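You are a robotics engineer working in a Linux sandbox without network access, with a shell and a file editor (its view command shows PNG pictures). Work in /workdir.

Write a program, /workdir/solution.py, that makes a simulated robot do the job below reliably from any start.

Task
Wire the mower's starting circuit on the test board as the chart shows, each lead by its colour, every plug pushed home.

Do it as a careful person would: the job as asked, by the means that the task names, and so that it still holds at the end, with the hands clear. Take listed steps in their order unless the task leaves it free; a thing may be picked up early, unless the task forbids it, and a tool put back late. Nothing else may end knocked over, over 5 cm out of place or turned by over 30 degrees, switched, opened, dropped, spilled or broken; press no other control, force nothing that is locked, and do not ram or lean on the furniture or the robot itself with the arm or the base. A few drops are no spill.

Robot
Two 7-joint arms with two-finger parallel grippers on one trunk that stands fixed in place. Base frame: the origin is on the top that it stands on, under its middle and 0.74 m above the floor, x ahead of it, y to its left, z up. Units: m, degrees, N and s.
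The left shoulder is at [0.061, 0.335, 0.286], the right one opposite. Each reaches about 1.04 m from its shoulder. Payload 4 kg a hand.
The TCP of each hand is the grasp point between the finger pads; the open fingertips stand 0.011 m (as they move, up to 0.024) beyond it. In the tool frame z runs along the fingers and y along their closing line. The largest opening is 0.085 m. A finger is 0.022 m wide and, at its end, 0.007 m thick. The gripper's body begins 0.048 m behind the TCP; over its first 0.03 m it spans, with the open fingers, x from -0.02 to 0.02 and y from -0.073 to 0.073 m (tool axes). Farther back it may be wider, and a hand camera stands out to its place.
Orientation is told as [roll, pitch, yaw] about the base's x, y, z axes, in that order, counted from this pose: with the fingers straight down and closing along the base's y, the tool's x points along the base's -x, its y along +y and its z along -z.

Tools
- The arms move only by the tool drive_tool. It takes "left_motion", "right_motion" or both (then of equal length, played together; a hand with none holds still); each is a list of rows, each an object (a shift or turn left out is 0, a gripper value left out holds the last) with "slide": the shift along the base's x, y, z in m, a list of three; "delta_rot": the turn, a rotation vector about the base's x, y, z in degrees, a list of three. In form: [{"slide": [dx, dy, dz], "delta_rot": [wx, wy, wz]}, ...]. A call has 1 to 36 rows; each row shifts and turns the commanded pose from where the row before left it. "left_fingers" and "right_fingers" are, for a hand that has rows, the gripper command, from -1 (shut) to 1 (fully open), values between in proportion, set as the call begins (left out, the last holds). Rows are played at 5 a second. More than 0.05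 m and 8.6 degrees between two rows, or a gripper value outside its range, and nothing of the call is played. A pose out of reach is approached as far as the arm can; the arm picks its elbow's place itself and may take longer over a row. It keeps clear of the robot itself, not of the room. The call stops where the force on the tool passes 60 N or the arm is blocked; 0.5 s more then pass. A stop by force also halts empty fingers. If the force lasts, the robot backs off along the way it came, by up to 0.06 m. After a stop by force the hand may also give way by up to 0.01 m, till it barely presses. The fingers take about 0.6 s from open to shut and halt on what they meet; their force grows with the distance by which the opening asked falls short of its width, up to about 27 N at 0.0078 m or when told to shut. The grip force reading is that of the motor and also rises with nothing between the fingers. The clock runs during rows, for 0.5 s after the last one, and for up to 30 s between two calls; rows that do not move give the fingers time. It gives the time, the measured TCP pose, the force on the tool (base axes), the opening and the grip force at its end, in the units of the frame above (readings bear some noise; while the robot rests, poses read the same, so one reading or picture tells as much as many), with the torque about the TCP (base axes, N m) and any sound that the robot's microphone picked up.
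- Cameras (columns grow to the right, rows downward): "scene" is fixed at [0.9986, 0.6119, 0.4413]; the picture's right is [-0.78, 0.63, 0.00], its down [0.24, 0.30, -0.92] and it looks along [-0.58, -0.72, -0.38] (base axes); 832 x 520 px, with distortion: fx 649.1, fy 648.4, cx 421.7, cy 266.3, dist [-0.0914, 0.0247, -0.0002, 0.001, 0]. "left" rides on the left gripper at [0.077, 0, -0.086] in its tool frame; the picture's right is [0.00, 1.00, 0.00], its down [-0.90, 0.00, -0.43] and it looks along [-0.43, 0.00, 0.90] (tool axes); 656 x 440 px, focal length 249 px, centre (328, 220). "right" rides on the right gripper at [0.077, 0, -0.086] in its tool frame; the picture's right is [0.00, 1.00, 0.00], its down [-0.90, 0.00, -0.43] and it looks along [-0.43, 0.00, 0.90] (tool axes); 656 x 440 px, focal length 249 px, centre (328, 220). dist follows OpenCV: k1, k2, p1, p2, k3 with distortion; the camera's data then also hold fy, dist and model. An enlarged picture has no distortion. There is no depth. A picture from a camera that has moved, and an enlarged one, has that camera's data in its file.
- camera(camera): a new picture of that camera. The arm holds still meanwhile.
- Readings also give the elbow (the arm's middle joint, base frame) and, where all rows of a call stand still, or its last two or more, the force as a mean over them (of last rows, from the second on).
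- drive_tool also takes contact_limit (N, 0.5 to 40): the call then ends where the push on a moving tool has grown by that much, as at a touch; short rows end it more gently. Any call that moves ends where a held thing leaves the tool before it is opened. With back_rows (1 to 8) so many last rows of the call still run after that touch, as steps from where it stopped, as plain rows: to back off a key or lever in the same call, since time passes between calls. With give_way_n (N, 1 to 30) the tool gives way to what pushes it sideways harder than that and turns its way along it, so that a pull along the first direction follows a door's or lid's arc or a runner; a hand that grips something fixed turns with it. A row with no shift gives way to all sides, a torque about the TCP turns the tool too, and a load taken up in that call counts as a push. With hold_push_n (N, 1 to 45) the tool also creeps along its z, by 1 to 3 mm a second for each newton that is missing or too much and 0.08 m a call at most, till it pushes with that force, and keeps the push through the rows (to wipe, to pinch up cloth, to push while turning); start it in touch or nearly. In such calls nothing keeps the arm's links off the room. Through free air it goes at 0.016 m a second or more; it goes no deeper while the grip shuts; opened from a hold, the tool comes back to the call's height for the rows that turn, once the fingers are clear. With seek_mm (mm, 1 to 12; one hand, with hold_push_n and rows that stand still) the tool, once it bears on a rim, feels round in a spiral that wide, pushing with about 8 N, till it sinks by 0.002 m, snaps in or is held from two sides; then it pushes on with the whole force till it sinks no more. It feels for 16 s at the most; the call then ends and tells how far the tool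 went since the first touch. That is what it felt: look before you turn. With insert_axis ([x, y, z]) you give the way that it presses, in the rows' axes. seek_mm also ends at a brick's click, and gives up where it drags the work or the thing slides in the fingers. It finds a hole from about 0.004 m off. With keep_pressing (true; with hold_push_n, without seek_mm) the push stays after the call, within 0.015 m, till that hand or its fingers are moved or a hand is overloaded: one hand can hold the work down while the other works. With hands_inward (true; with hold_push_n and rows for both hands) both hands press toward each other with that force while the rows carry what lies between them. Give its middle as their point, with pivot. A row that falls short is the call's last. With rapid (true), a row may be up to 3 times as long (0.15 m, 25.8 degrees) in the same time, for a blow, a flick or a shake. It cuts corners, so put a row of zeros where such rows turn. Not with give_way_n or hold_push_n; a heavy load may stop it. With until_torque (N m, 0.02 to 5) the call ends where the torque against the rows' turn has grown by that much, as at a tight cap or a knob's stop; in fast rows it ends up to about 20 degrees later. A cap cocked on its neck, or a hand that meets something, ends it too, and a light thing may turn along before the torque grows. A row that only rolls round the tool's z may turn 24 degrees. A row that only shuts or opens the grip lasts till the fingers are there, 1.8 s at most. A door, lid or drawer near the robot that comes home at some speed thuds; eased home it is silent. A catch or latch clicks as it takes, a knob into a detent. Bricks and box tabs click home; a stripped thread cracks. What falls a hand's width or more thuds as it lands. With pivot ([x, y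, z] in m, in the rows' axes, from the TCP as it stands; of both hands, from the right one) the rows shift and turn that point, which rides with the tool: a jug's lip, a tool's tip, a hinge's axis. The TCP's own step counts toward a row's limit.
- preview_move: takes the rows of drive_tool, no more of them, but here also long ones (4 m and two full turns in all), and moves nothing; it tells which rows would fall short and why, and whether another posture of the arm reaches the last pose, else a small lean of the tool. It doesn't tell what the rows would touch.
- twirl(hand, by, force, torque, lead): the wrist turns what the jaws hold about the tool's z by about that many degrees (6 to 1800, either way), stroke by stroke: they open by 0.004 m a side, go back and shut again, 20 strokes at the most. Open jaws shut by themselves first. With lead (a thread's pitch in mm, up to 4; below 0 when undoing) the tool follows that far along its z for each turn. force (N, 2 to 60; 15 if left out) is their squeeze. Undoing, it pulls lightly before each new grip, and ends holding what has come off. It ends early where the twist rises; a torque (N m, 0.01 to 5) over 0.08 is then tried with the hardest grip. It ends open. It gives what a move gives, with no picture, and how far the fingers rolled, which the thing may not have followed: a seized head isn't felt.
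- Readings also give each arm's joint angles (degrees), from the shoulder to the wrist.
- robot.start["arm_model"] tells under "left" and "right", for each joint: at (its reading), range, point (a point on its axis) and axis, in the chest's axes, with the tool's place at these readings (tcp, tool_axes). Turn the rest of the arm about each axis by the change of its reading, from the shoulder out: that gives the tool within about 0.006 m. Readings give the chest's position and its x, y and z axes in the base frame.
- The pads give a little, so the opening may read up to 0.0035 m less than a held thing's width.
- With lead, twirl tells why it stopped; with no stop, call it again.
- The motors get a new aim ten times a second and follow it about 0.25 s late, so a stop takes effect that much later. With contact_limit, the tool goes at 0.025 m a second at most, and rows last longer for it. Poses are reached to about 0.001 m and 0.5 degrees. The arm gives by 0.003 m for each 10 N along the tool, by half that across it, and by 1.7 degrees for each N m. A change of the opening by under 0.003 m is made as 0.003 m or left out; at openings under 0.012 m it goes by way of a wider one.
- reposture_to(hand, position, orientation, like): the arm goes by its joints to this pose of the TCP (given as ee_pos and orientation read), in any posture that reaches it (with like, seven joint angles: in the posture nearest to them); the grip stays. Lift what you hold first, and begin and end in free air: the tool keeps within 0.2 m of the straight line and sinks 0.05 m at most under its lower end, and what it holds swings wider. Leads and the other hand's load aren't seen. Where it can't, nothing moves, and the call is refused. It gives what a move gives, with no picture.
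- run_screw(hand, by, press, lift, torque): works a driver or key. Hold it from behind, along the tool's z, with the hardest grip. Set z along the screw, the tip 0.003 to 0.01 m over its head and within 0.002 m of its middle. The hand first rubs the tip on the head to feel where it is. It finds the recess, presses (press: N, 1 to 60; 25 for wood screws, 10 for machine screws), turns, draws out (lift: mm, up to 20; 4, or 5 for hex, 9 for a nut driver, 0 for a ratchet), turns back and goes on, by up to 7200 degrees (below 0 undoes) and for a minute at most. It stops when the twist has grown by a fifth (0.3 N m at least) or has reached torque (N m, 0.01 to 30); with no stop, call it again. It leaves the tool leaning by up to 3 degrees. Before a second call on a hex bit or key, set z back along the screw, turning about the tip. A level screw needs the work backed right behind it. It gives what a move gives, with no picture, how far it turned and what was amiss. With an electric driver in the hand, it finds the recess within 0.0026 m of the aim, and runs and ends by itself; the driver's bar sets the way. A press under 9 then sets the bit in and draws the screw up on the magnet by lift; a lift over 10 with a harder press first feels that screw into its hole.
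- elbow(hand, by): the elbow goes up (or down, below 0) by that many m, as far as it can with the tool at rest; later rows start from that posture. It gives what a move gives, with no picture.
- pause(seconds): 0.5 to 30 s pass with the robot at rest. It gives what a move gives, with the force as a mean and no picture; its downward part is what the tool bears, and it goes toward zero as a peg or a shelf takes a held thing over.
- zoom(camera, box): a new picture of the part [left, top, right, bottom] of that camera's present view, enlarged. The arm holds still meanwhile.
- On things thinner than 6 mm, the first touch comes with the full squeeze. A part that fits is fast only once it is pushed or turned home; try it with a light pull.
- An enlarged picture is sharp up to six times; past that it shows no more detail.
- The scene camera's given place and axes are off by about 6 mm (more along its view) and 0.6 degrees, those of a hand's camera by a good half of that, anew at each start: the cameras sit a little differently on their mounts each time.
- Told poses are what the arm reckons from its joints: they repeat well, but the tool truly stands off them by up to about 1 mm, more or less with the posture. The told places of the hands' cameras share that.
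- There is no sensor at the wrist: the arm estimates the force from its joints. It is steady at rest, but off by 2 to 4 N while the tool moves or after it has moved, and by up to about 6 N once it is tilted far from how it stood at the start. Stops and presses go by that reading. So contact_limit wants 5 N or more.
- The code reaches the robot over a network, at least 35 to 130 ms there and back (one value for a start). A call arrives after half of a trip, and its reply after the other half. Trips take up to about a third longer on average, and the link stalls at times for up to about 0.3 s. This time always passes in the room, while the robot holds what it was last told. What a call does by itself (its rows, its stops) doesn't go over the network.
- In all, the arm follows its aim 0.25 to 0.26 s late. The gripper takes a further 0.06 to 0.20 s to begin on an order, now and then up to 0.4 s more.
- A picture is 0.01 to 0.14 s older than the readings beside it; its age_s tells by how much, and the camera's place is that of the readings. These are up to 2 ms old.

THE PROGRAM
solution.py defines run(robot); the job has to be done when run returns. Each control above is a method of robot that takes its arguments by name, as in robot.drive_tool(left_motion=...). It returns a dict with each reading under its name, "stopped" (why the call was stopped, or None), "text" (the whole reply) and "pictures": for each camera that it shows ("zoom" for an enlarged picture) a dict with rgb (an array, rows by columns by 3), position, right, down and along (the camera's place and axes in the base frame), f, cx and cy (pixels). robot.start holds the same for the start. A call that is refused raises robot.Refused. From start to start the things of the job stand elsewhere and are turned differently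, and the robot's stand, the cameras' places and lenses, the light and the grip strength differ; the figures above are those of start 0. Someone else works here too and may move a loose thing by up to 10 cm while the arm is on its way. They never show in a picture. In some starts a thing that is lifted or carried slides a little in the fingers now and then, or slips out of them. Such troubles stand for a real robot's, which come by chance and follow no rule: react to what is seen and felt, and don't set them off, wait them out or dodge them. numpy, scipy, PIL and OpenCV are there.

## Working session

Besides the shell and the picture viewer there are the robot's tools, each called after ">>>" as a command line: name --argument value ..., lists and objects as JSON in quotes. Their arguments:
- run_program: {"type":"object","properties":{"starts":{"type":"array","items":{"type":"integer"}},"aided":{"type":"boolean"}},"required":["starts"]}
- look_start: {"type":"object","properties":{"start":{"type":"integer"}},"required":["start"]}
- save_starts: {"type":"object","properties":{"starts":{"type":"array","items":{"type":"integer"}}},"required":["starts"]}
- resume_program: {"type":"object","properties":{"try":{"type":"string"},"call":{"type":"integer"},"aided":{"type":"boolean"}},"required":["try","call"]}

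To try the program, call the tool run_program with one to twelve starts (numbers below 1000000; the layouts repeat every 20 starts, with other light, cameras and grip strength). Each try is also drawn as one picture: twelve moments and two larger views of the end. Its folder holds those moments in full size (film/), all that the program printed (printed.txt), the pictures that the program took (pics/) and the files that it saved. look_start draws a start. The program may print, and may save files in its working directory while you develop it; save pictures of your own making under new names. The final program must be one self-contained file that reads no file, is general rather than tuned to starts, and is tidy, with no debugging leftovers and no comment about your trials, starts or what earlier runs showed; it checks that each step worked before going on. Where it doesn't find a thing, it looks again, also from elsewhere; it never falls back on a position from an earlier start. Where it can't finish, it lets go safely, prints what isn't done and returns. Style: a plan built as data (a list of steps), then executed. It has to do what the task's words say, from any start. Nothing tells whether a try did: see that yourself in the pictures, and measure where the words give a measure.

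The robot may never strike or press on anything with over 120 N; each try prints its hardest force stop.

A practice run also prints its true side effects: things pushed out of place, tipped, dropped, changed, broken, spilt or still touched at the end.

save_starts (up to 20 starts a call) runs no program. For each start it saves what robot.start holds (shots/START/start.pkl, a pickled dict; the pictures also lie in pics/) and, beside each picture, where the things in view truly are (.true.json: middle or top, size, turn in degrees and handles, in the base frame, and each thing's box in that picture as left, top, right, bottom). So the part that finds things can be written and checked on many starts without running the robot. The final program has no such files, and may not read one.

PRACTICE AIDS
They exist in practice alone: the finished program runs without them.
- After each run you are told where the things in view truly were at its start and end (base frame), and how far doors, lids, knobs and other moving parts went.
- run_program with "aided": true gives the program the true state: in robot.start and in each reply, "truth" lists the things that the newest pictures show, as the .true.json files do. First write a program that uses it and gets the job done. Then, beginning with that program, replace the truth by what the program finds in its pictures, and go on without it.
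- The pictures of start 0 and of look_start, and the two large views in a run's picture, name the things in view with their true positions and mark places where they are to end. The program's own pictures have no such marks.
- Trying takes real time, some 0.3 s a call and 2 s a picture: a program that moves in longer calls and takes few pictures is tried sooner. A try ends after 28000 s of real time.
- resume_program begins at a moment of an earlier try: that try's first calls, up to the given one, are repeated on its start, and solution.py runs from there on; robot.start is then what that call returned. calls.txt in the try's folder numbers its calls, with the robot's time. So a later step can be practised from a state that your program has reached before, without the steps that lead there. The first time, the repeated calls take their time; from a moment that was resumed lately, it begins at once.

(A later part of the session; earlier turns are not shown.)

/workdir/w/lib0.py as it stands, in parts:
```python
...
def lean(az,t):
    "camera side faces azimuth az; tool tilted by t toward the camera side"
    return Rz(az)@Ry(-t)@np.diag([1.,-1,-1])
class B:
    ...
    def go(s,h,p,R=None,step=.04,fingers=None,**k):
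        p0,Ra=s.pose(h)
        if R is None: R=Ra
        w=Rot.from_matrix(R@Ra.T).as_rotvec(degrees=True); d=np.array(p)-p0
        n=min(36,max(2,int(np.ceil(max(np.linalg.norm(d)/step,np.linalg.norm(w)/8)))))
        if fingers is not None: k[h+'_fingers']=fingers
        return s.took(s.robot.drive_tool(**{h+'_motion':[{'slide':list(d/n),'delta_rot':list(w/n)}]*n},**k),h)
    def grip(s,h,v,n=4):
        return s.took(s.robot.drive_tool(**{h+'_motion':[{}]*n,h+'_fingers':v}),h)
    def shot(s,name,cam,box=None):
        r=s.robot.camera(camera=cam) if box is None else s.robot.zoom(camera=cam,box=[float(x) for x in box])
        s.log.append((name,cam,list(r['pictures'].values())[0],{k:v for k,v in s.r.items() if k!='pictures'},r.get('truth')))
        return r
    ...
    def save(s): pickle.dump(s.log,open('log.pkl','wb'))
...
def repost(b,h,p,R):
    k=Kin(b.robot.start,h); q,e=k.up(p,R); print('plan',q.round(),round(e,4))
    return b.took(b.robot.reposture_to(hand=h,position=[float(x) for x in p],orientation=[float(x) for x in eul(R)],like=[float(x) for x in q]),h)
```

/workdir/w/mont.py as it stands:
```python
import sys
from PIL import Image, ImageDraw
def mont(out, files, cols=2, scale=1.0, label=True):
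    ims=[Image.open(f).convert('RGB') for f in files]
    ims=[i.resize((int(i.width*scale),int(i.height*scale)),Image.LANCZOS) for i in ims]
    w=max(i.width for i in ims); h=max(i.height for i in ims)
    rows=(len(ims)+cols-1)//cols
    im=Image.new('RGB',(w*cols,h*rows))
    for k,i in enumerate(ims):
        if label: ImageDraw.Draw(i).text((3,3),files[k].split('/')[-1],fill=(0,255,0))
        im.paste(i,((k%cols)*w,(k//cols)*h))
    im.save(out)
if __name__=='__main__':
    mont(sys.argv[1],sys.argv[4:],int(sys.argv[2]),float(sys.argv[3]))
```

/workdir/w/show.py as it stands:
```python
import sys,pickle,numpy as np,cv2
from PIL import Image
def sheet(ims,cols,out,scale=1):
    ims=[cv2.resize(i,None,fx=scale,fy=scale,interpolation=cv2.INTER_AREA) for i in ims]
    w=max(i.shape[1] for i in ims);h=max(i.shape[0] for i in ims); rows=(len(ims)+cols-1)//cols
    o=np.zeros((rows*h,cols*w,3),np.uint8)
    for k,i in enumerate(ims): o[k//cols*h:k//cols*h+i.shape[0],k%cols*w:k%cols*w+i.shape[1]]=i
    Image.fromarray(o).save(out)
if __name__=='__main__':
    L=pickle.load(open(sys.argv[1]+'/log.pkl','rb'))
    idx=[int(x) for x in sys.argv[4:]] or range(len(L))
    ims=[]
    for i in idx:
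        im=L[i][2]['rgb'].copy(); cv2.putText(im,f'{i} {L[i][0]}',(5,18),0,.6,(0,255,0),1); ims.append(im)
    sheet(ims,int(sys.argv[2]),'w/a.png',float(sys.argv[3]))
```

View /workdir/w/a.png

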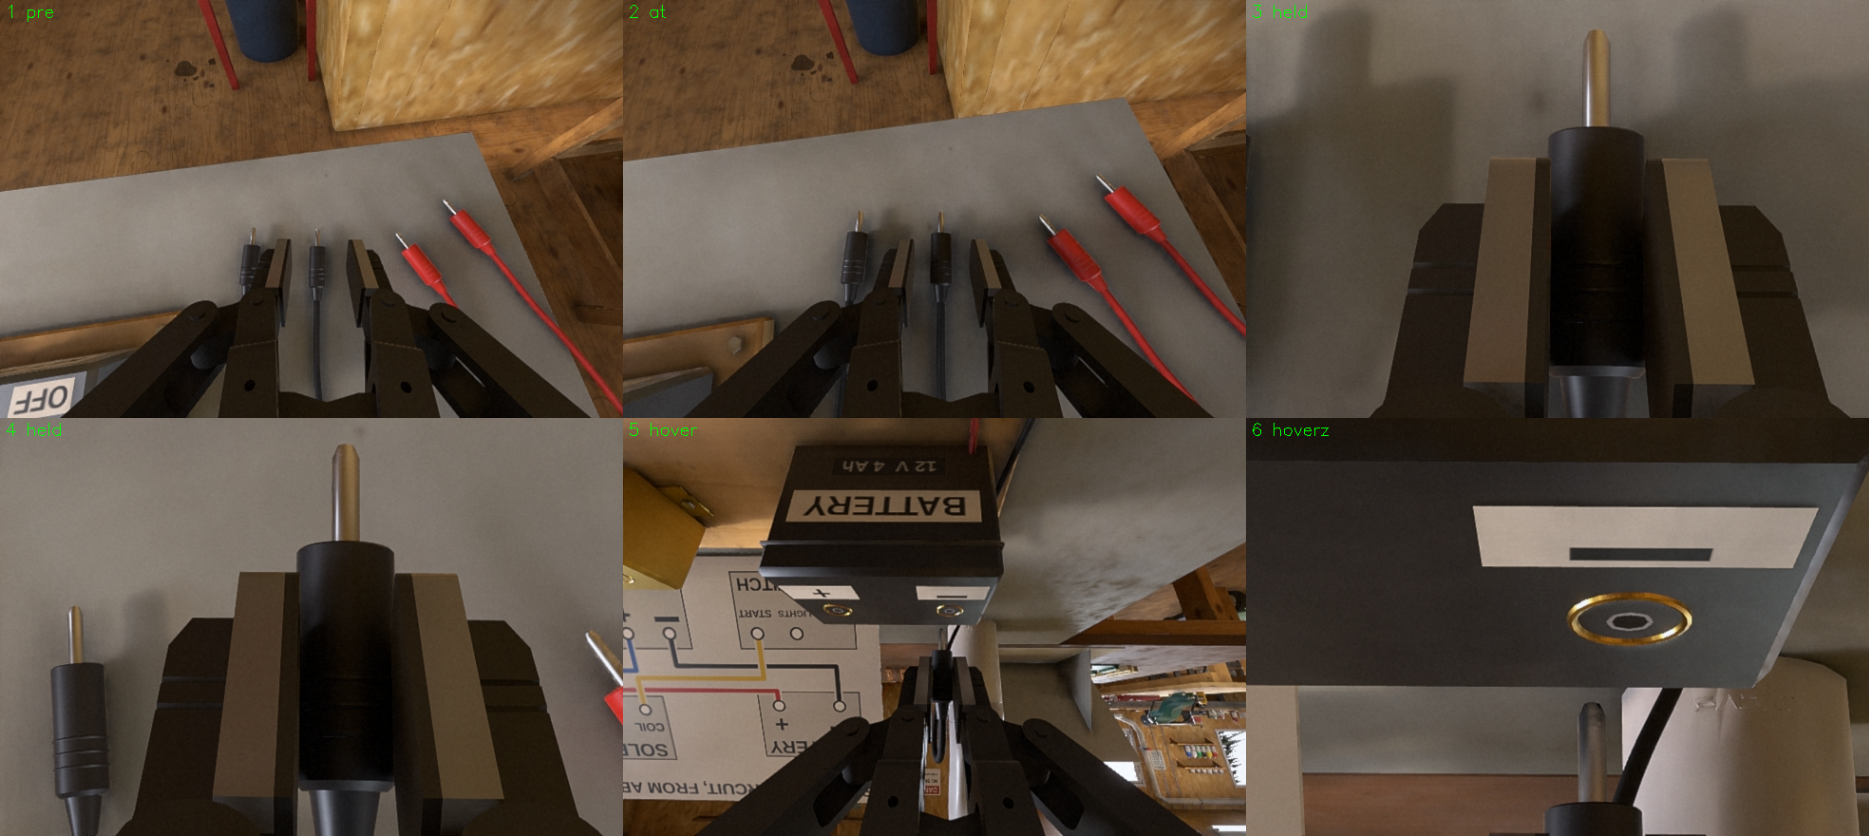

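View /workdir/w/b.png

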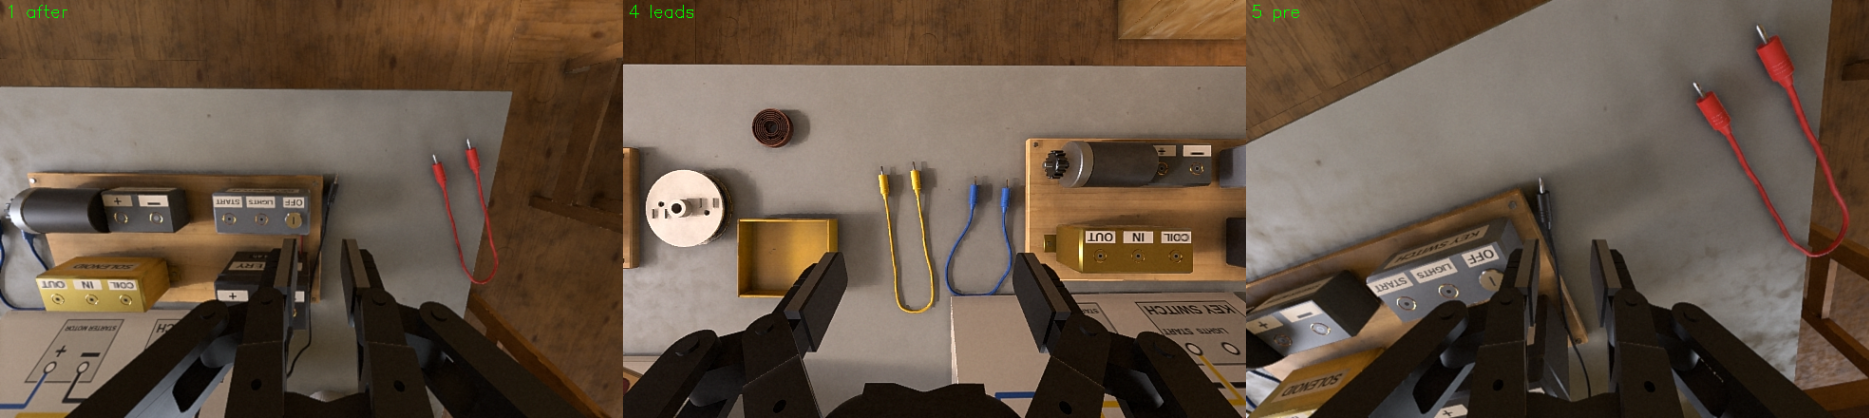

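```bash
cd /workdir; cat w/lib0.py > solution.py; cat >> solution.py <<'E'
def plugs(r,c): return [(np.array(t['centre']),t['yaw'],t['tilt']) for t in r['truth'] if c+' plug' in t['name']]
def hd(a): return np.array([np.cos(np.radians(a)),np.sin(np.radians(a)),0])
def run(robot):
    b=B(robot); h='left'
    b.took=lambda r,h: setattr(b,'r',r) or (r['stopped'] and print('stopped',r['stopped'])) or r
    def see(n):
        r=b.shot(n,'scene',[330,170,830,482]); p=plugs(r,'yellow'); print(n,p); return p
    try:
        P=see('start'); c,yaw,_=min(P,key=lambda p:p[0][1]); a=yaw-90; c=c-.004*hd(a)
        b.go(h,[.54,.3,.33]); repost(b,h,[c[0],c[1],.2],lean(a,0))
        b.go(h,[c[0],c[1],.026],lean(a,0),fingers=-.3); b.grip(h,-1)
        b.go(h,[c[0],c[1],.05]); b.go(h,[.58,.12,.05],lean(-90,0),step=.02); b.go(h,[.58,.12,.027]); see('held')
        b.grip(h,-.4); b.go(h,[.58,.12,.2]); P=see('released'); b.shot('top',h)
        c,yaw,_=min(P,key=lambda p:p[0][1]); a=(yaw)%180-180; c=c-.004*hd(a)
        b.go(h,[c[0],c[1],.1],lean(a,0),fingers=-.3); b.go(h,[c[0],c[1],.026]); b.grip(h,-1)
        b.go(h,[.55,.25,.15],lean(0,0),step=.02); see('z15')
        b.go(h,[.55,.28,.30],lean(0,-30),step=.02); b.shot('z30','scene')
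        b.go(h,[.55,.30,.45],lean(0,-60),step=.02); b.shot('z45','scene')
        b.r=robot.pause(seconds=2); b.shot('z45','scene')
        b.go(h,[.57,.30,.36],lean(0,-60),step=.01); b.shot('z36','scene')
        b.go(h,[.57,.15,.15],lean(0,-45),step=.01); see('laid')
        b.go(h,[.356+.02,-.047,.16],lean(0,-60),step=.01); b.shot('coil','scene'); see('coil')
    finally: b.save()
E
```

```text
(no output)
```

>>> run_program --starts '[0]' --aided true

```text
start 0: the program ran to its end; ended at 51 s after 31 calls; force stops 0; side effects: none; picture: runs/010_start0/film.png
truly, at the start (base frame, m): red lead middle [0.424, -0.547, 0.001]; red plug middle [0.546, -0.518, 0.006], turned 115.0 degrees; red plug middle [0.526, -0.475, 0.006], turned 115.0 degrees; blue lead middle [0.338, 0.18, 0.003]; blue plug middle [0.432, 0.141, 0.006], turned 84.0 degrees; blue plug middle [0.437, 0.189, 0.006], turned 84.0 degrees; black lead middle [0.418, -0.359, 0.003]; black plug middle [0.535, -0.403, 0.006], turned 81.0 degrees; black plug middle [0.543, -0.355, 0.006], turned 81.0 degrees; yellow lead middle [0.338, 0.284, 0.003]; yellow plug middle [0.458, 0.276, 0.006], turned 98.0 degrees; yellow plug middle [0.452, 0.324, 0.006], turned 98.0 degrees; wiring chart middle [0.189, 0.011, 0.133], turned 91.0 degrees
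truly, at the end (base frame, m): red lead middle [0.424, -0.547, 0.001]; red plug middle [0.546, -0.518, 0.006], turned 115.0 degrees; red plug middle [0.526, -0.475, 0.006], turned 115.0 degrees; blue lead middle [0.338, 0.18, 0.003]; blue plug middle [0.432, 0.141, 0.006], turned 84.0 degrees; blue plug middle [0.437, 0.189, 0.006], turned 84.0 degrees; black lead middle [0.418, -0.359, 0.003]; black plug middle [0.535, -0.403, 0.006], turned 81.0 degrees; black plug middle [0.543, -0.355, 0.006], turned 81.0 degrees; yellow lead middle [0.468, 0.237, 0.003]; yellow plug middle [0.582, 0.12, 0.006], turned 46.0 degrees; yellow plug middle [0.524, 0.387, 0.006], turned 147.0 degrees; wiring chart middle [0.189, 0.011, 0.133], turned 91.0 degrees
start [(array([0.458, 0.276, 0.006]), 98.0, 90), (array([0.452, 0.324, 0.006]), 98.0, 90)]
plan [  8.  19.   0. 105.   0.  56. -16.] 0.0
held [(array([0.58 , 0.117, 0.006]), 0.0, 90), (array([0.523, 0.387, 0.006]), 147.0, 90)]
released [(array([0.583, 0.116, 0.006]), 39.0, 90), (array([0.524, 0.387, 0.006]), 147.0, 90)]
stopped stopped in row 3 (left hand): the held thing left the tool; the commanded pose is now the measured one
z15 [(array([0.582, 0.12 , 0.006]), 46.0, 90), (array([0.524, 0.387, 0.006]), 147.0, 90)]
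laid [(array([0.582, 0.12 , 0.006]), 46.0, 90), (array([0.524, 0.387, 0.006]), 147.0, 90)]
coil [(array([0.582, 0.12 , 0.006]), 46.0, 90), (array([0.524, 0.387, 0.006]), 147.0, 90)]
```

```bash
cd /workdir; python3 w/show.py runs/010_start0 3 0.75 0 1 2 3 4
```

```text
(no output)
```

View /workdir/w/a.png

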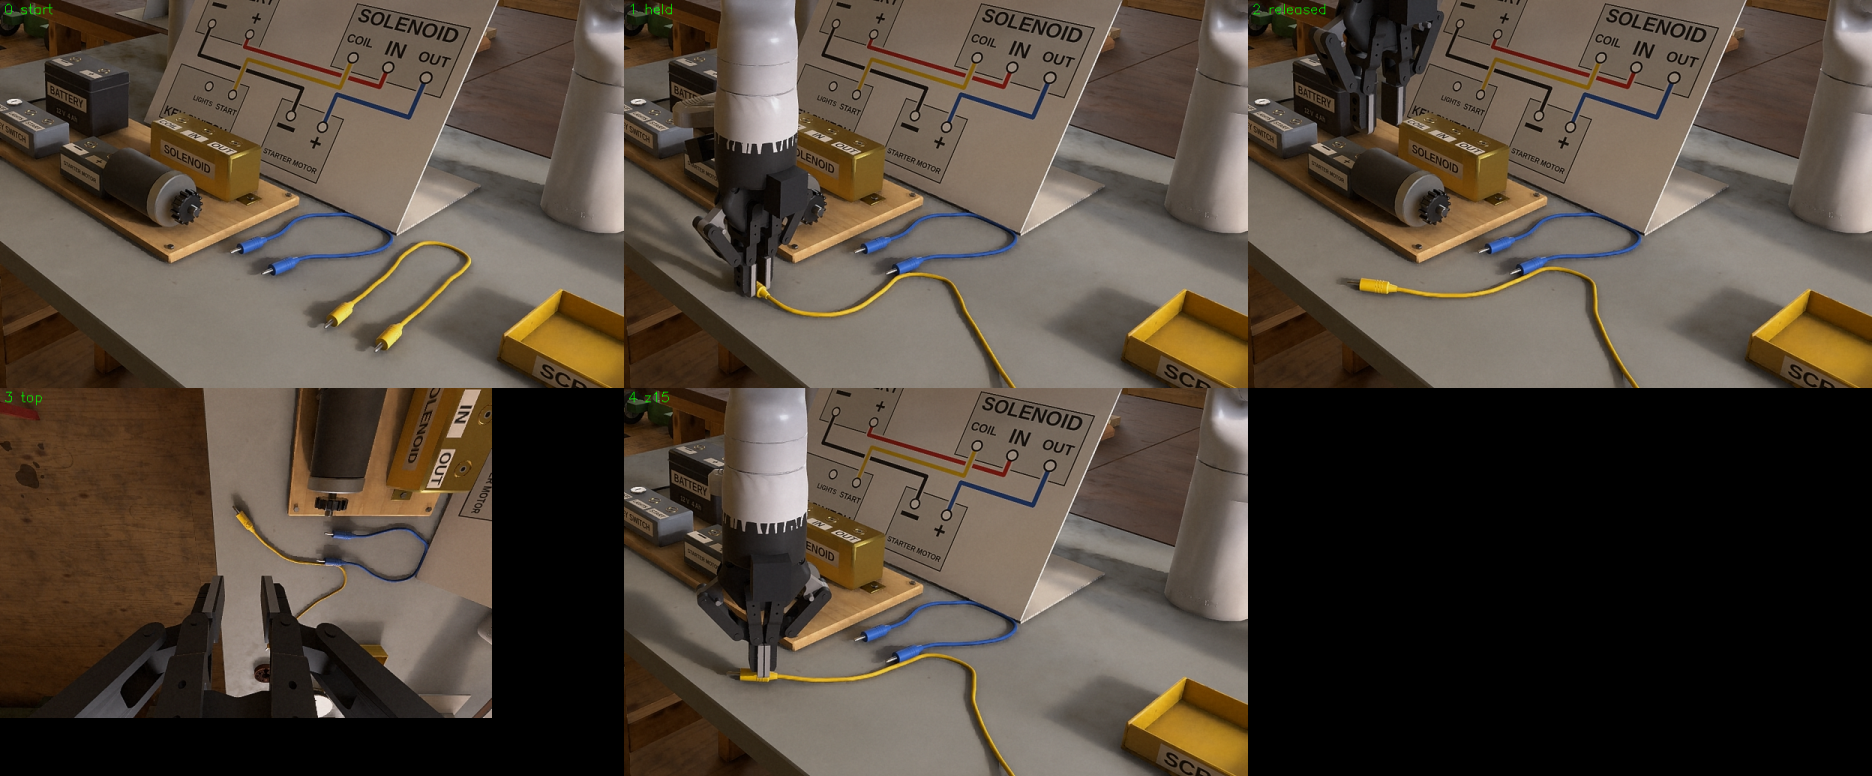

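```bash
cd /workdir; sed -i 's/a=(yaw)%180-180;/a=yaw%180-90;/' solution.py; sed -i "s/b.go(h,\[.55,.25,.15\],lean(0,0),step=.02); see('z15')/b.go(h,[c[0],c[1],.06]); b.go(h,[.55,.25,.15],lean(0,0),step=.02); see('z15')/" solution.py
```

```text
(no output)
```

>>> run_program --starts '[0]' --aided true

```text
start 0: the program ran to its end; ended at 49 s after 32 calls; force stops 0; side effects: tb yellow lead a is still touched; picture: runs/011_start0/film.png
truly, at the start (base frame, m): red lead middle [0.424, -0.547, 0.001]; red plug middle [0.546, -0.518, 0.006], turned 115.0 degrees; red plug middle [0.526, -0.475, 0.006], turned 115.0 degrees; blue lead middle [0.338, 0.18, 0.003]; blue plug middle [0.432, 0.141, 0.006], turned 84.0 degrees; blue plug middle [0.437, 0.189, 0.006], turned 84.0 degrees; black lead middle [0.418, -0.359, 0.003]; black plug middle [0.535, -0.403, 0.006], turned 81.0 degrees; black plug middle [0.543, -0.355, 0.006], turned 81.0 degrees; yellow lead middle [0.338, 0.284, 0.003]; yellow plug middle [0.458, 0.276, 0.006], turned 98.0 degrees; yellow plug middle [0.452, 0.324, 0.006], turned 98.0 degrees; wiring chart middle [0.189, 0.011, 0.133], turned 91.0 degrees
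truly, at the end (base frame, m): red lead middle [0.424, -0.547, 0.001]; red plug middle [0.546, -0.518, 0.006], turned 115.0 degrees; red plug middle [0.526, -0.475, 0.006], turned 115.0 degrees; blue lead middle [0.338, 0.179, 0.003]; blue plug middle [0.432, 0.141, 0.006], turned 84.0 degrees; blue plug middle [0.436, 0.186, 0.006], turned 86.0 degrees; black lead middle [0.418, -0.359, 0.003]; black plug middle [0.535, -0.403, 0.006], turned 81.0 degrees; black plug middle [0.543, -0.355, 0.006], turned 81.0 degrees; yellow lead middle [0.324, 0.05, 0.078]; yellow plug middle [0.36, -0.048, 0.148], turned 94.0 degrees; yellow plug middle [0.41, 0.206, 0.008], turned -175.0 degrees; wiring chart middle [0.189, 0.011, 0.133], turned 91.0 degrees
start [(array([0.458, 0.276, 0.006]), 98.0, 90), (array([0.452, 0.324, 0.006]), 98.0, 90)]
plan [  8.  19.   0. 105.   0.  56. -16.] 0.0
held [(array([0.579, 0.115, 0.008]), 0.0, 90), (array([0.523, 0.389, 0.006]), 148.0, 90)]
released [(array([0.583, 0.114, 0.006]), 39.0, 90), (array([0.523, 0.389, 0.006]), 149.0, 90)]
z15 [(array([0.553, 0.25 , 0.13 ]), 90.0, 92), (array([0.519, 0.392, 0.006]), 143.0, 90)]
laid [(array([0.547, 0.269, 0.261]), 92.0, 65), (array([0.506, 0.378, 0.011]), -144.0, 67)]
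coil [(array([ 0.36 , -0.048,  0.148]), 94.0, 33), (array([0.41 , 0.206, 0.008]), -175.0, 81)]
```

```bash
cd /workdir; python3 w/show.py runs/011_start0 3 0.75 4 5 6 7 8 9 10 11
```

```text
(no output)
```

View /workdir/w/a.png

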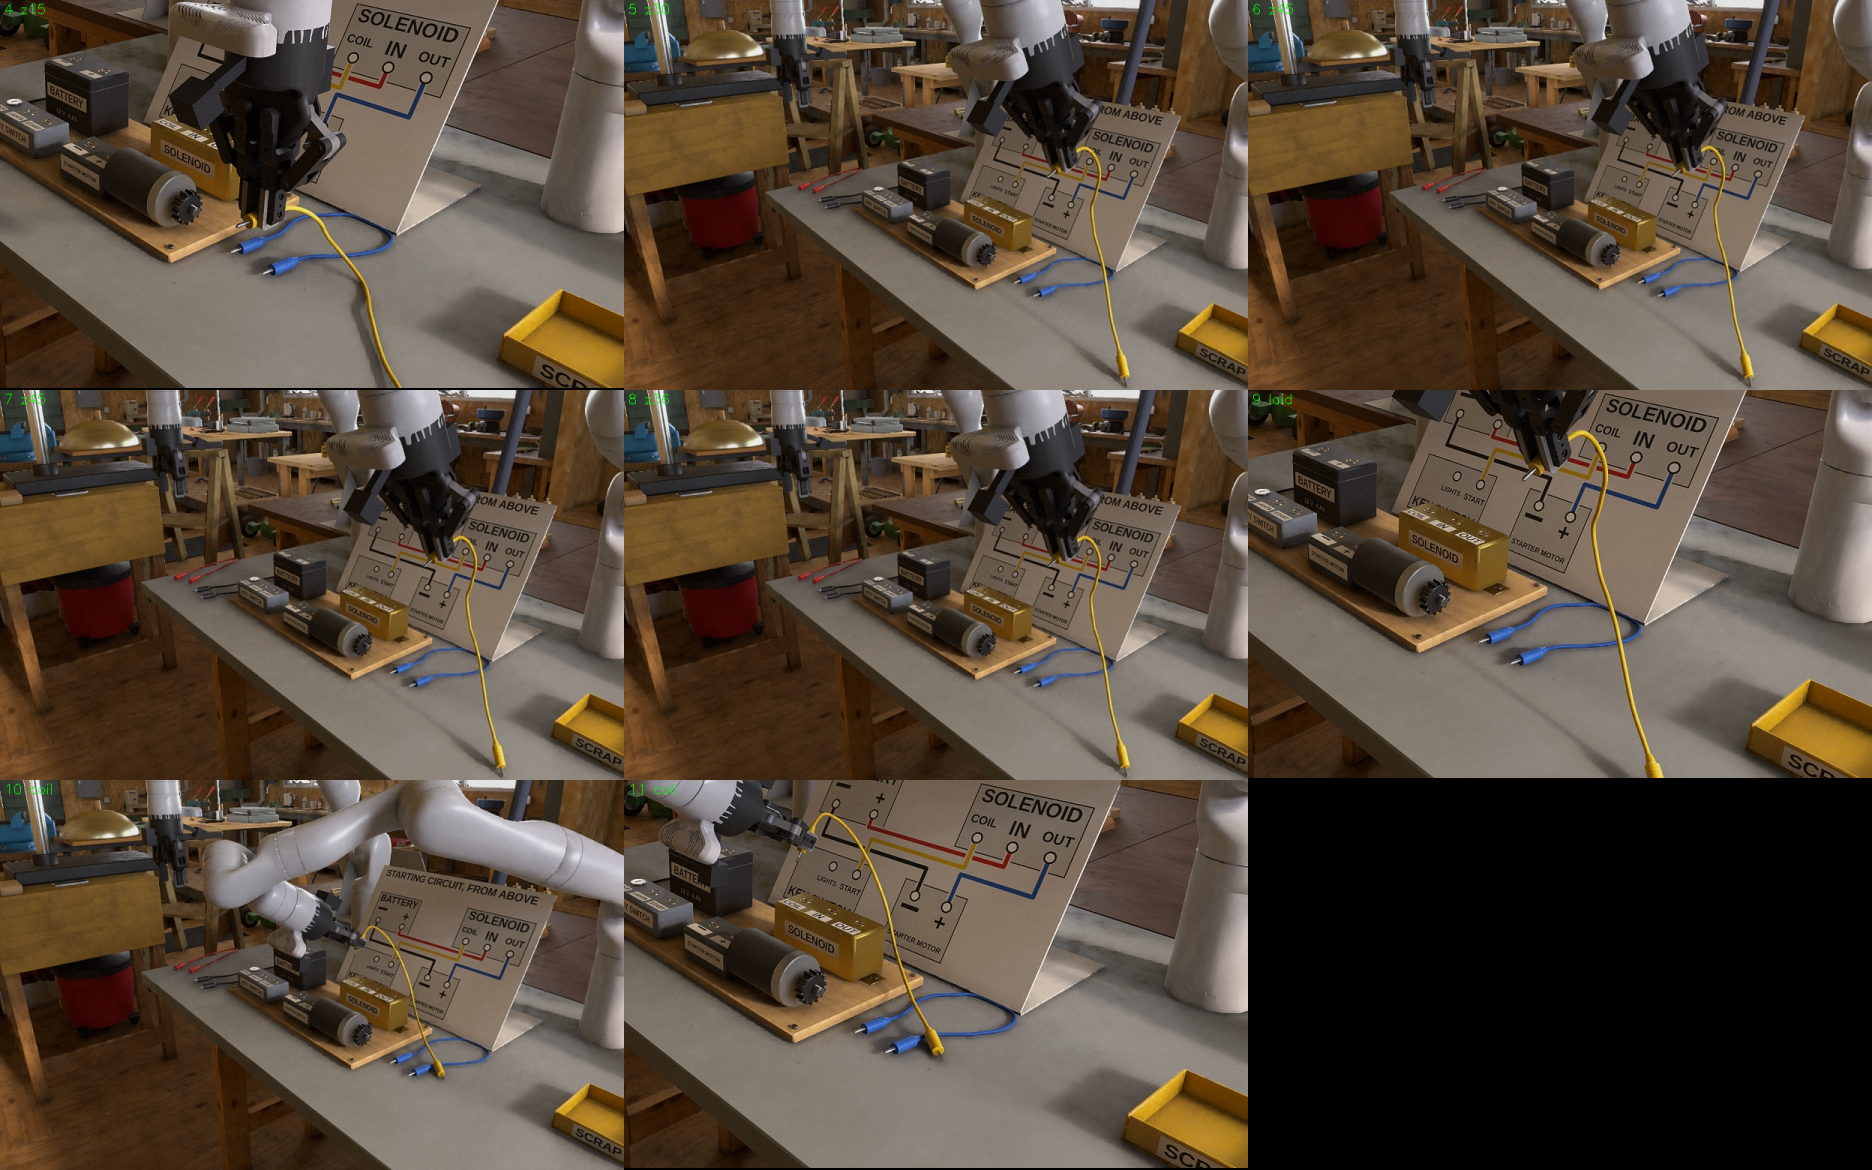

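```bash
cd /workdir; python3 - <<'E'
import json,glob,collections
for s in range(20):
    d={}
    for f in glob.glob(f'shots/{s}/pics/*.true.json')+glob.glob(f'shots/{s+20}/pics/*.true.json'):
        for t in json.load(open(f))['things']:
            if 'plug' in t['name'] or ' lead' in t['name']: continue
            d[t['name']]=(t['centre'][:2],t.get('foot_top_z',[0,0])[1])
    print(s,{k[:14]:v for k,v in d.items()})
import pickle
st=pickle.load(open('shots/0/start.pkl','rb'))
print(st['arm_model']['right']); print([k for k in st])
E
python3 w/mont.py w/a.png 3 0.9 shots/{2,5,9,0,12,4}/pics/000_left.png
```

```text
0 {'wiring chart': ([0.189, 0.011], 0.265)}
1 {'wiring chart': ([0.189, -0.024], 0.265)}
2 {'rusty rewind s': ([0.332, 0.09], 0.011)}
3 {'wiring chart': ([0.179, 0.027], 0.265)}
4 {'wiring chart': ([0.171, -0.002], 0.265)}
5 {'rusty rewind s': ([0.332, 0.09], 0.011), 'yellow scrap t': ([0.142, 0.06], 0.028), 'rope reel': ([0.212, 0.21], 0.028)}
6 {'wiring chart': ([-0.065, -0.627], 0.265), 'rusty rewind s': ([0.332, 0.09], 0.011), 'yellow scrap t': ([0.142, 0.06], 0.028), 'rope reel': ([0.212, 0.21], 0.028)}
7 {'rusty rewind s': ([0.332, 0.09], 0.011), 'wiring chart': ([-0.1, -0.627], 0.265), 'yellow scrap t': ([0.142, 0.06], 0.028), 'rope reel': ([0.212, 0.21], 0.028)}
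8 {'rusty rewind s': ([0.332, 0.09], 0.011), 'yellow scrap t': ([0.142, 0.06], 0.028), 'rope reel': ([0.212, 0.21], 0.028)}
9 {'rusty rewind s': ([0.332, 0.09], 0.011), 'wiring chart': ([-0.086, -0.612], 0.265), 'yellow scrap t': ([0.142, 0.06], 0.028), 'rope reel': ([0.212, 0.21], 0.028)}
10 {'rusty rewind s': ([0.332, 0.09], 0.011), 'yellow scrap t': ([0.142, 0.06], 0.028), 'rope reel': ([0.212, 0.21], 0.028), 'wiring chart': ([-0.069, -0.632], 0.265)}
11 {'wiring chart': ([0.168, 0.005], 0.265), 'yellow scrap t': ([0.342, 0.46], 0.028)}
12 {'wiring chart': ([0.175, -0.029], 0.265)}
13 {'wiring chart': ([0.183, 0.029], 0.265), 'yellow scrap t': ([0.342, 0.46], 0.028)}
14 {'wiring chart': ([-0.098, -0.599], 0.265), 'rusty rewind s': ([0.332, 0.09], 0.011), 'yellow scrap t': ([0.142, 0.06], 0.028)}
15 {'rusty rewind s': ([0.332, 0.19], 0.011), 'yellow scrap t': ([0.142, 0.16], 0.028)}
16 {'rusty rewind s': ([0.332, 0.19], 0.011), 'yellow scrap t': ([0.142, 0.16], 0.028), 'rope reel': ([0.212, 0.31], 0.028)}
17 {'rusty rewind s': ([0.332, 0.14], 0.011), 'wiring chart': ([-0.11, -0.548], 0.265)}
18 {'rusty rewind s': ([0.332, 0.19], 0.011), 'yellow scrap t': ([0.142, 0.16], 0.028), 'rope reel': ([0.212, 0.31], 0.028)}
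19 {'rusty rewind s': ([0.332, 0.14], 0.011), 'wiring chart': ([-0.13, -0.56], 0.265), 'yellow scrap t': ([0.142, 0.11], 0.028), 'rope reel': ([0.212, 0.26], 0.028)}
{'at': [10.24, 37.61, 50.89, 78.07, -28.98, 77.73, -139.26], 'range': [[-175.0, 175.0], [-126.0, 126.0], [-175.0, 175.0], [2.0, 145.0], [-175.0, 175.0], [-117.0, 117.0], [-175.0, 175.0]], 'point': [[0.06, -0.33, -0.1283], [0.061, -0.3353, 0.0], [0.1884, -0.3187, 0.1667], [0.3179, -0.2913, 0.3304], [0.4753, -0.4195, 0.283], [0.5539, -0.487, 0.2604], [0.5539, -0.4868, 0.093]], 'axis': [[0.0, 0.0, 1.0], [-0.1778, 0.9841, 0.0], [-0.6005, -0.1085, -0.7922], [0.4928, 0.73, -0.4735], [-0.7402, 0.6378, 0.2128], [0.6527, 0.7576, -0.0002], [0.0004, -0.0001, 1.0]], 'slides': [False, False, False, False, False, False, False], 'tcp': [0.5539, -0.4868, -0.0491], 'tool_axes': [[-1.0, 0.0, 0.0004], [0.0, 1.0, 0.0001], [-0.0004, 0.0001, -1.0]]}
['stopped', 'text', 'time', 'left_ee_pos', 'left_orientation', 'left_ft_force', 'left_ft_torque', 'left_opening', 'left_finger_force', 'left_joint angles', 'left_elbow', 'right_ee_pos', 'right_orientation', 'right_ft_force', 'right_ft_torque', 'right_opening', 'right_finger_force', 'right_joint angles', 'right_elbow', 'chest position', 'chest axes', 'pictures', 'arm_model']
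```

View /workdir/w/a.png

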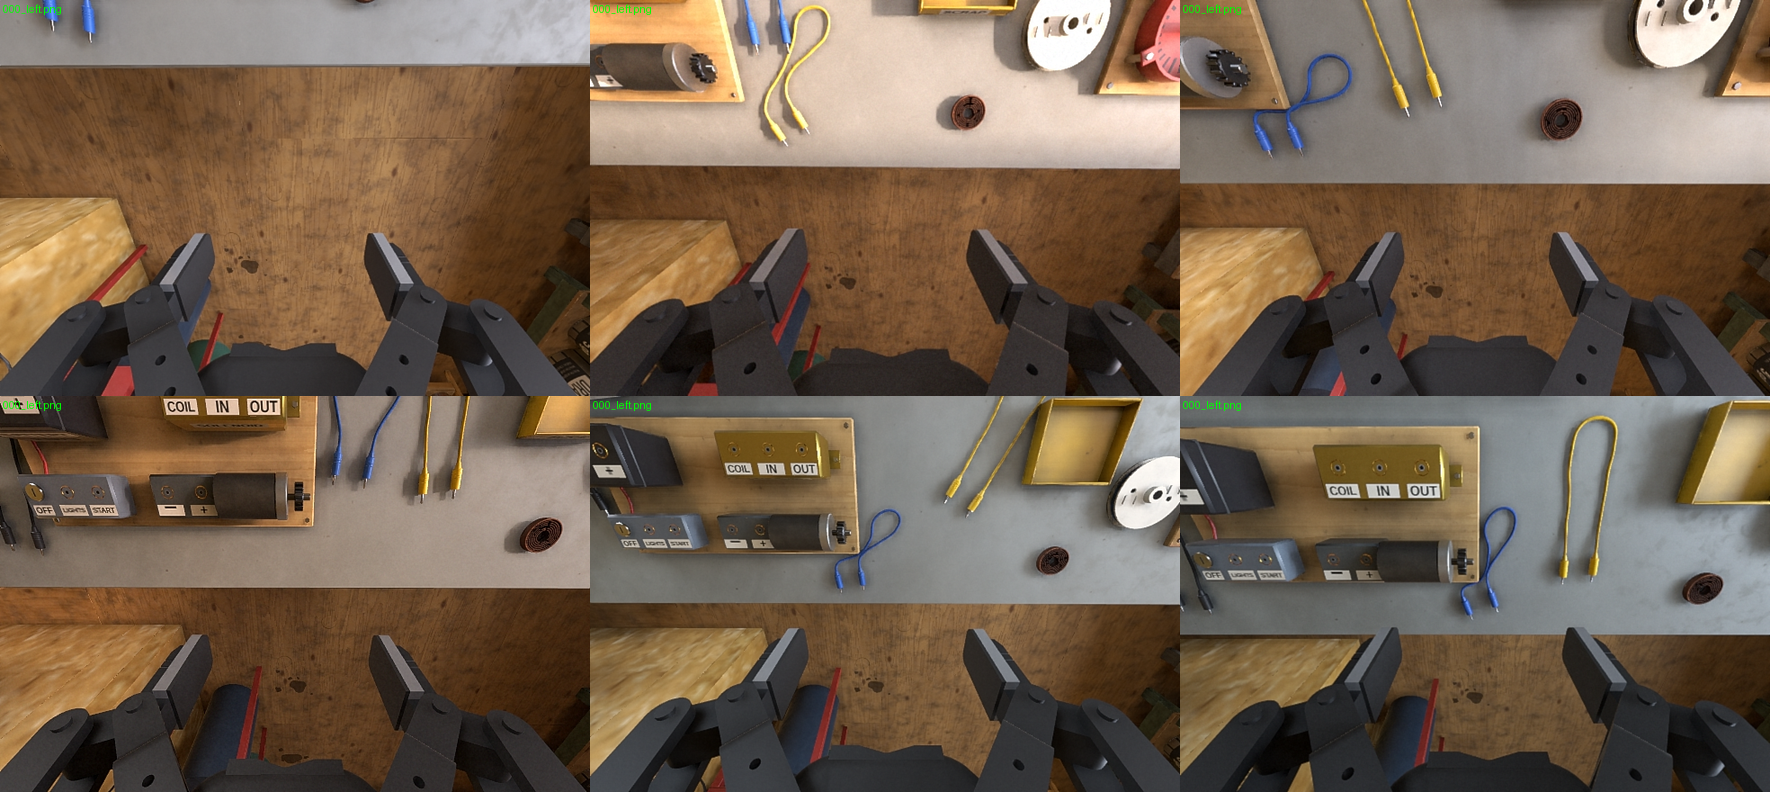

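```bash
cd /workdir; cut -c1-260 runs/007_start0/printed.txt | sed 's/q \[[^]]*\]//' | head -40; head -20 runs/011_start0/calls.txt | cut -c1-200; ls runs/011_start0; python3 -c "import scipy;print(scipy.__version__)"
```

```text
/workdir/runs/007_start0 ['.link', 'solution.py', 'printed.txt', 'pics'] True
57.7 right [0.3819, -0.2662, 0.1441] [0.1, -45.0, 179.9] F [2.1, -0.7, 2.7] op 0.0119 26.5  None {}
59.9 right [0.3824, -0.2672, 0.1404] [0.0, -45.0, 179.9] F [2.0, -0.6, 2.2] op 0.0119 26.2  stopped in row 8 (right hand): the force on the tool changed by as much as was asked; the commanded pose now lies on the row
0.003 [([0.362, -0.267, 0.123], 96.0, 2), ([0.496, -0.325, 0.006], -114.0, 88)]
61.1 right [0.3817, -0.2669, 0.144] [0.0, -45.0, 179.9] F [0.9, -1.8, 1.6] op 0.0119 26.8  None {}
62.1 right [0.3819, -0.2681, 0.1438] [0.1, -45.1, 179.9] F [1.4, -1.0, 0.6] op 0.0119 26.9  None {}
64.2 right [0.3816, -0.2683, 0.1395] [0.0, -45.0, 179.9] F [2.1, -0.9, 0.2] op 0.0119 26.7  stopped in row 7 (right hand): the force on the tool changed by as much as was asked; the commanded pose now lies on the row
0.002 [([0.361, -0.268, 0.122], 97.0, 2), ([0.496, -0.325, 0.006], -114.0, 88)]
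65.5 right [0.3824, -0.2676, 0.1448] [0.0, -44.9, -179.7] F [3.1, 0.0, -1.5] op 0.0119 27.0  None {}
66.5 right [0.3816, -0.2686, 0.1447] [0.0, -44.9, 179.9] F [2.1, -1.4, -0.6] op 0.0119 26.9  None {}
69.1 right [0.3813, -0.2693, 0.1372] [0.3, -45.2, 179.8] F [1.6, -1.2, 2.7] op 0.0119 26.7  stopped in row 9 (right hand): the force on the tool changed by as much as was asked; the commanded pose now lies on the row'
0.001 [([0.361, -0.269, 0.12], 97.0, 1), ([0.496, -0.325, 0.006], -116.0, 88)]
70.7 right [0.3826, -0.2687, 0.1448] [0.2, -45.1, 179.8] F [3.0, -2.5, 0.8] op 0.0119 27.2  None {}
71.7 right [0.3826, -0.2704, 0.1436] [-0.3, -44.8, -179.8] F [2.7, -1.5, 1.4] op 0.0119 26.4  None {}
73.1 right [0.3817, -0.2699, 0.1402] [0.2, -45.1, 179.8] F [1.5, -1.0, 0.8] op 0.0119 27.5  None {}
74.4 right [0.3817, -0.2694, 0.1381] [0.1, -45.1, 179.7] F [1.1, -0.5, 1.9] op 0.0119 26.4  None {}
75.6 right [0.3817, -0.2693, 0.1375] [0.3, -45.1, 179.7] F [0.3, 0.3, 4.2] op 0.0119 26.5  None {}
77.0 right [0.382, -0.2696, 0.1337] [-0.2, -44.6, -179.6] F [0.2, 1.4, 5.1] op 0.0119 26.8  None {}
78.0 right [0.3822, -0.2695, 0.1329] [-0.1, -45.1, -179.8] F [1.4, 2.2, 5.7] op 0.0119 27.2  None {}
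79.2 right [0.3823, -0.2698, 0.1319] [0.0, -45.3, 179.5] F [2.1, 3.0, 8.6] op 0.0119 27.1  None {}
80.7 right [0.3821, -0.2696, 0.1304] [0.2, -45.0, -179.9] F [-1.2, 2.5, 14.6] op 0.0119 26.5  None {}
82.3 right [0.3823, -0.2702, 0.1262] [0.0, -45.2, -179.9] F [-1.0, 4.7, 13.0] op 0.0119 26.8  None {'heard': 'snap'}
83.5 right [0.3822, -0.2701, 0.1262] [0.4, -45.0, 179.7] F [0.0, 3.0, 17.9] op 0.0119 26.9  None {}
85.1 right [0.3824, -0.2697, 0.1248] [-0.1, -45.3, 179.9] F [0.3, 3.6, 24.9] op 0.0116 26.7  None {}
86.7 right [0.3823, -0.27, 0.1227] [-0.1, -45.3, 179.9] F [1.6, 4.6, 30.2] op 0.0116 27.0  None {}
[([0.361, -0.27, 0.109], 100.0, 1), ([0.496, -0.325, 0.006], -126.0, 88)]
88.2 right [0.3821, -0.2699, 0.1228] [0.0, -44.7, -179.9] F [0.0, 6.0, 26.0] op 0.0116 26.7  None {}
89.7 right [0.382, -0.2699, 0.1228] [0.2, -44.5, 179.9] F [0.4, 6.2, 16.5] op 0.0116 27.1  None {}
91.5 right [0.382, -0.2699, 0.1229] [0.3, -44.4, 179.5] F [1.1, 6.8, 1.7] op 0.0116 26.8  None {}
[([0.361, -0.269, 0.109], 99.0, 1), ([0.496, -0.325, 0.006], -126.0, 88)]
1 0.1 s zoom
2 2.1 s drive_tool
3 12.0 s reposture_to
4 13.7 s drive_tool
5 15.5 s drive_tool
6 16.5 s drive_tool
7 19.7 s drive_tool
8 20.8 s drive_tool
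9 20.9 s zoom
10 22.5 s drive_tool
11 24.2 s drive_tool
12 24.4 s zoom
13 24.5 s camera
14 26.1 s drive_tool
15 27.3 s drive_tool
16 29.1 s drive_tool
17 30.1 s drive_tool
18 32.6 s drive_tool
19 32.7 s zoom
20 34.9 s drive_tool
calls.txt
film
film.png
log.pkl
pics
printed.txt
solution.py
1.16.1
```

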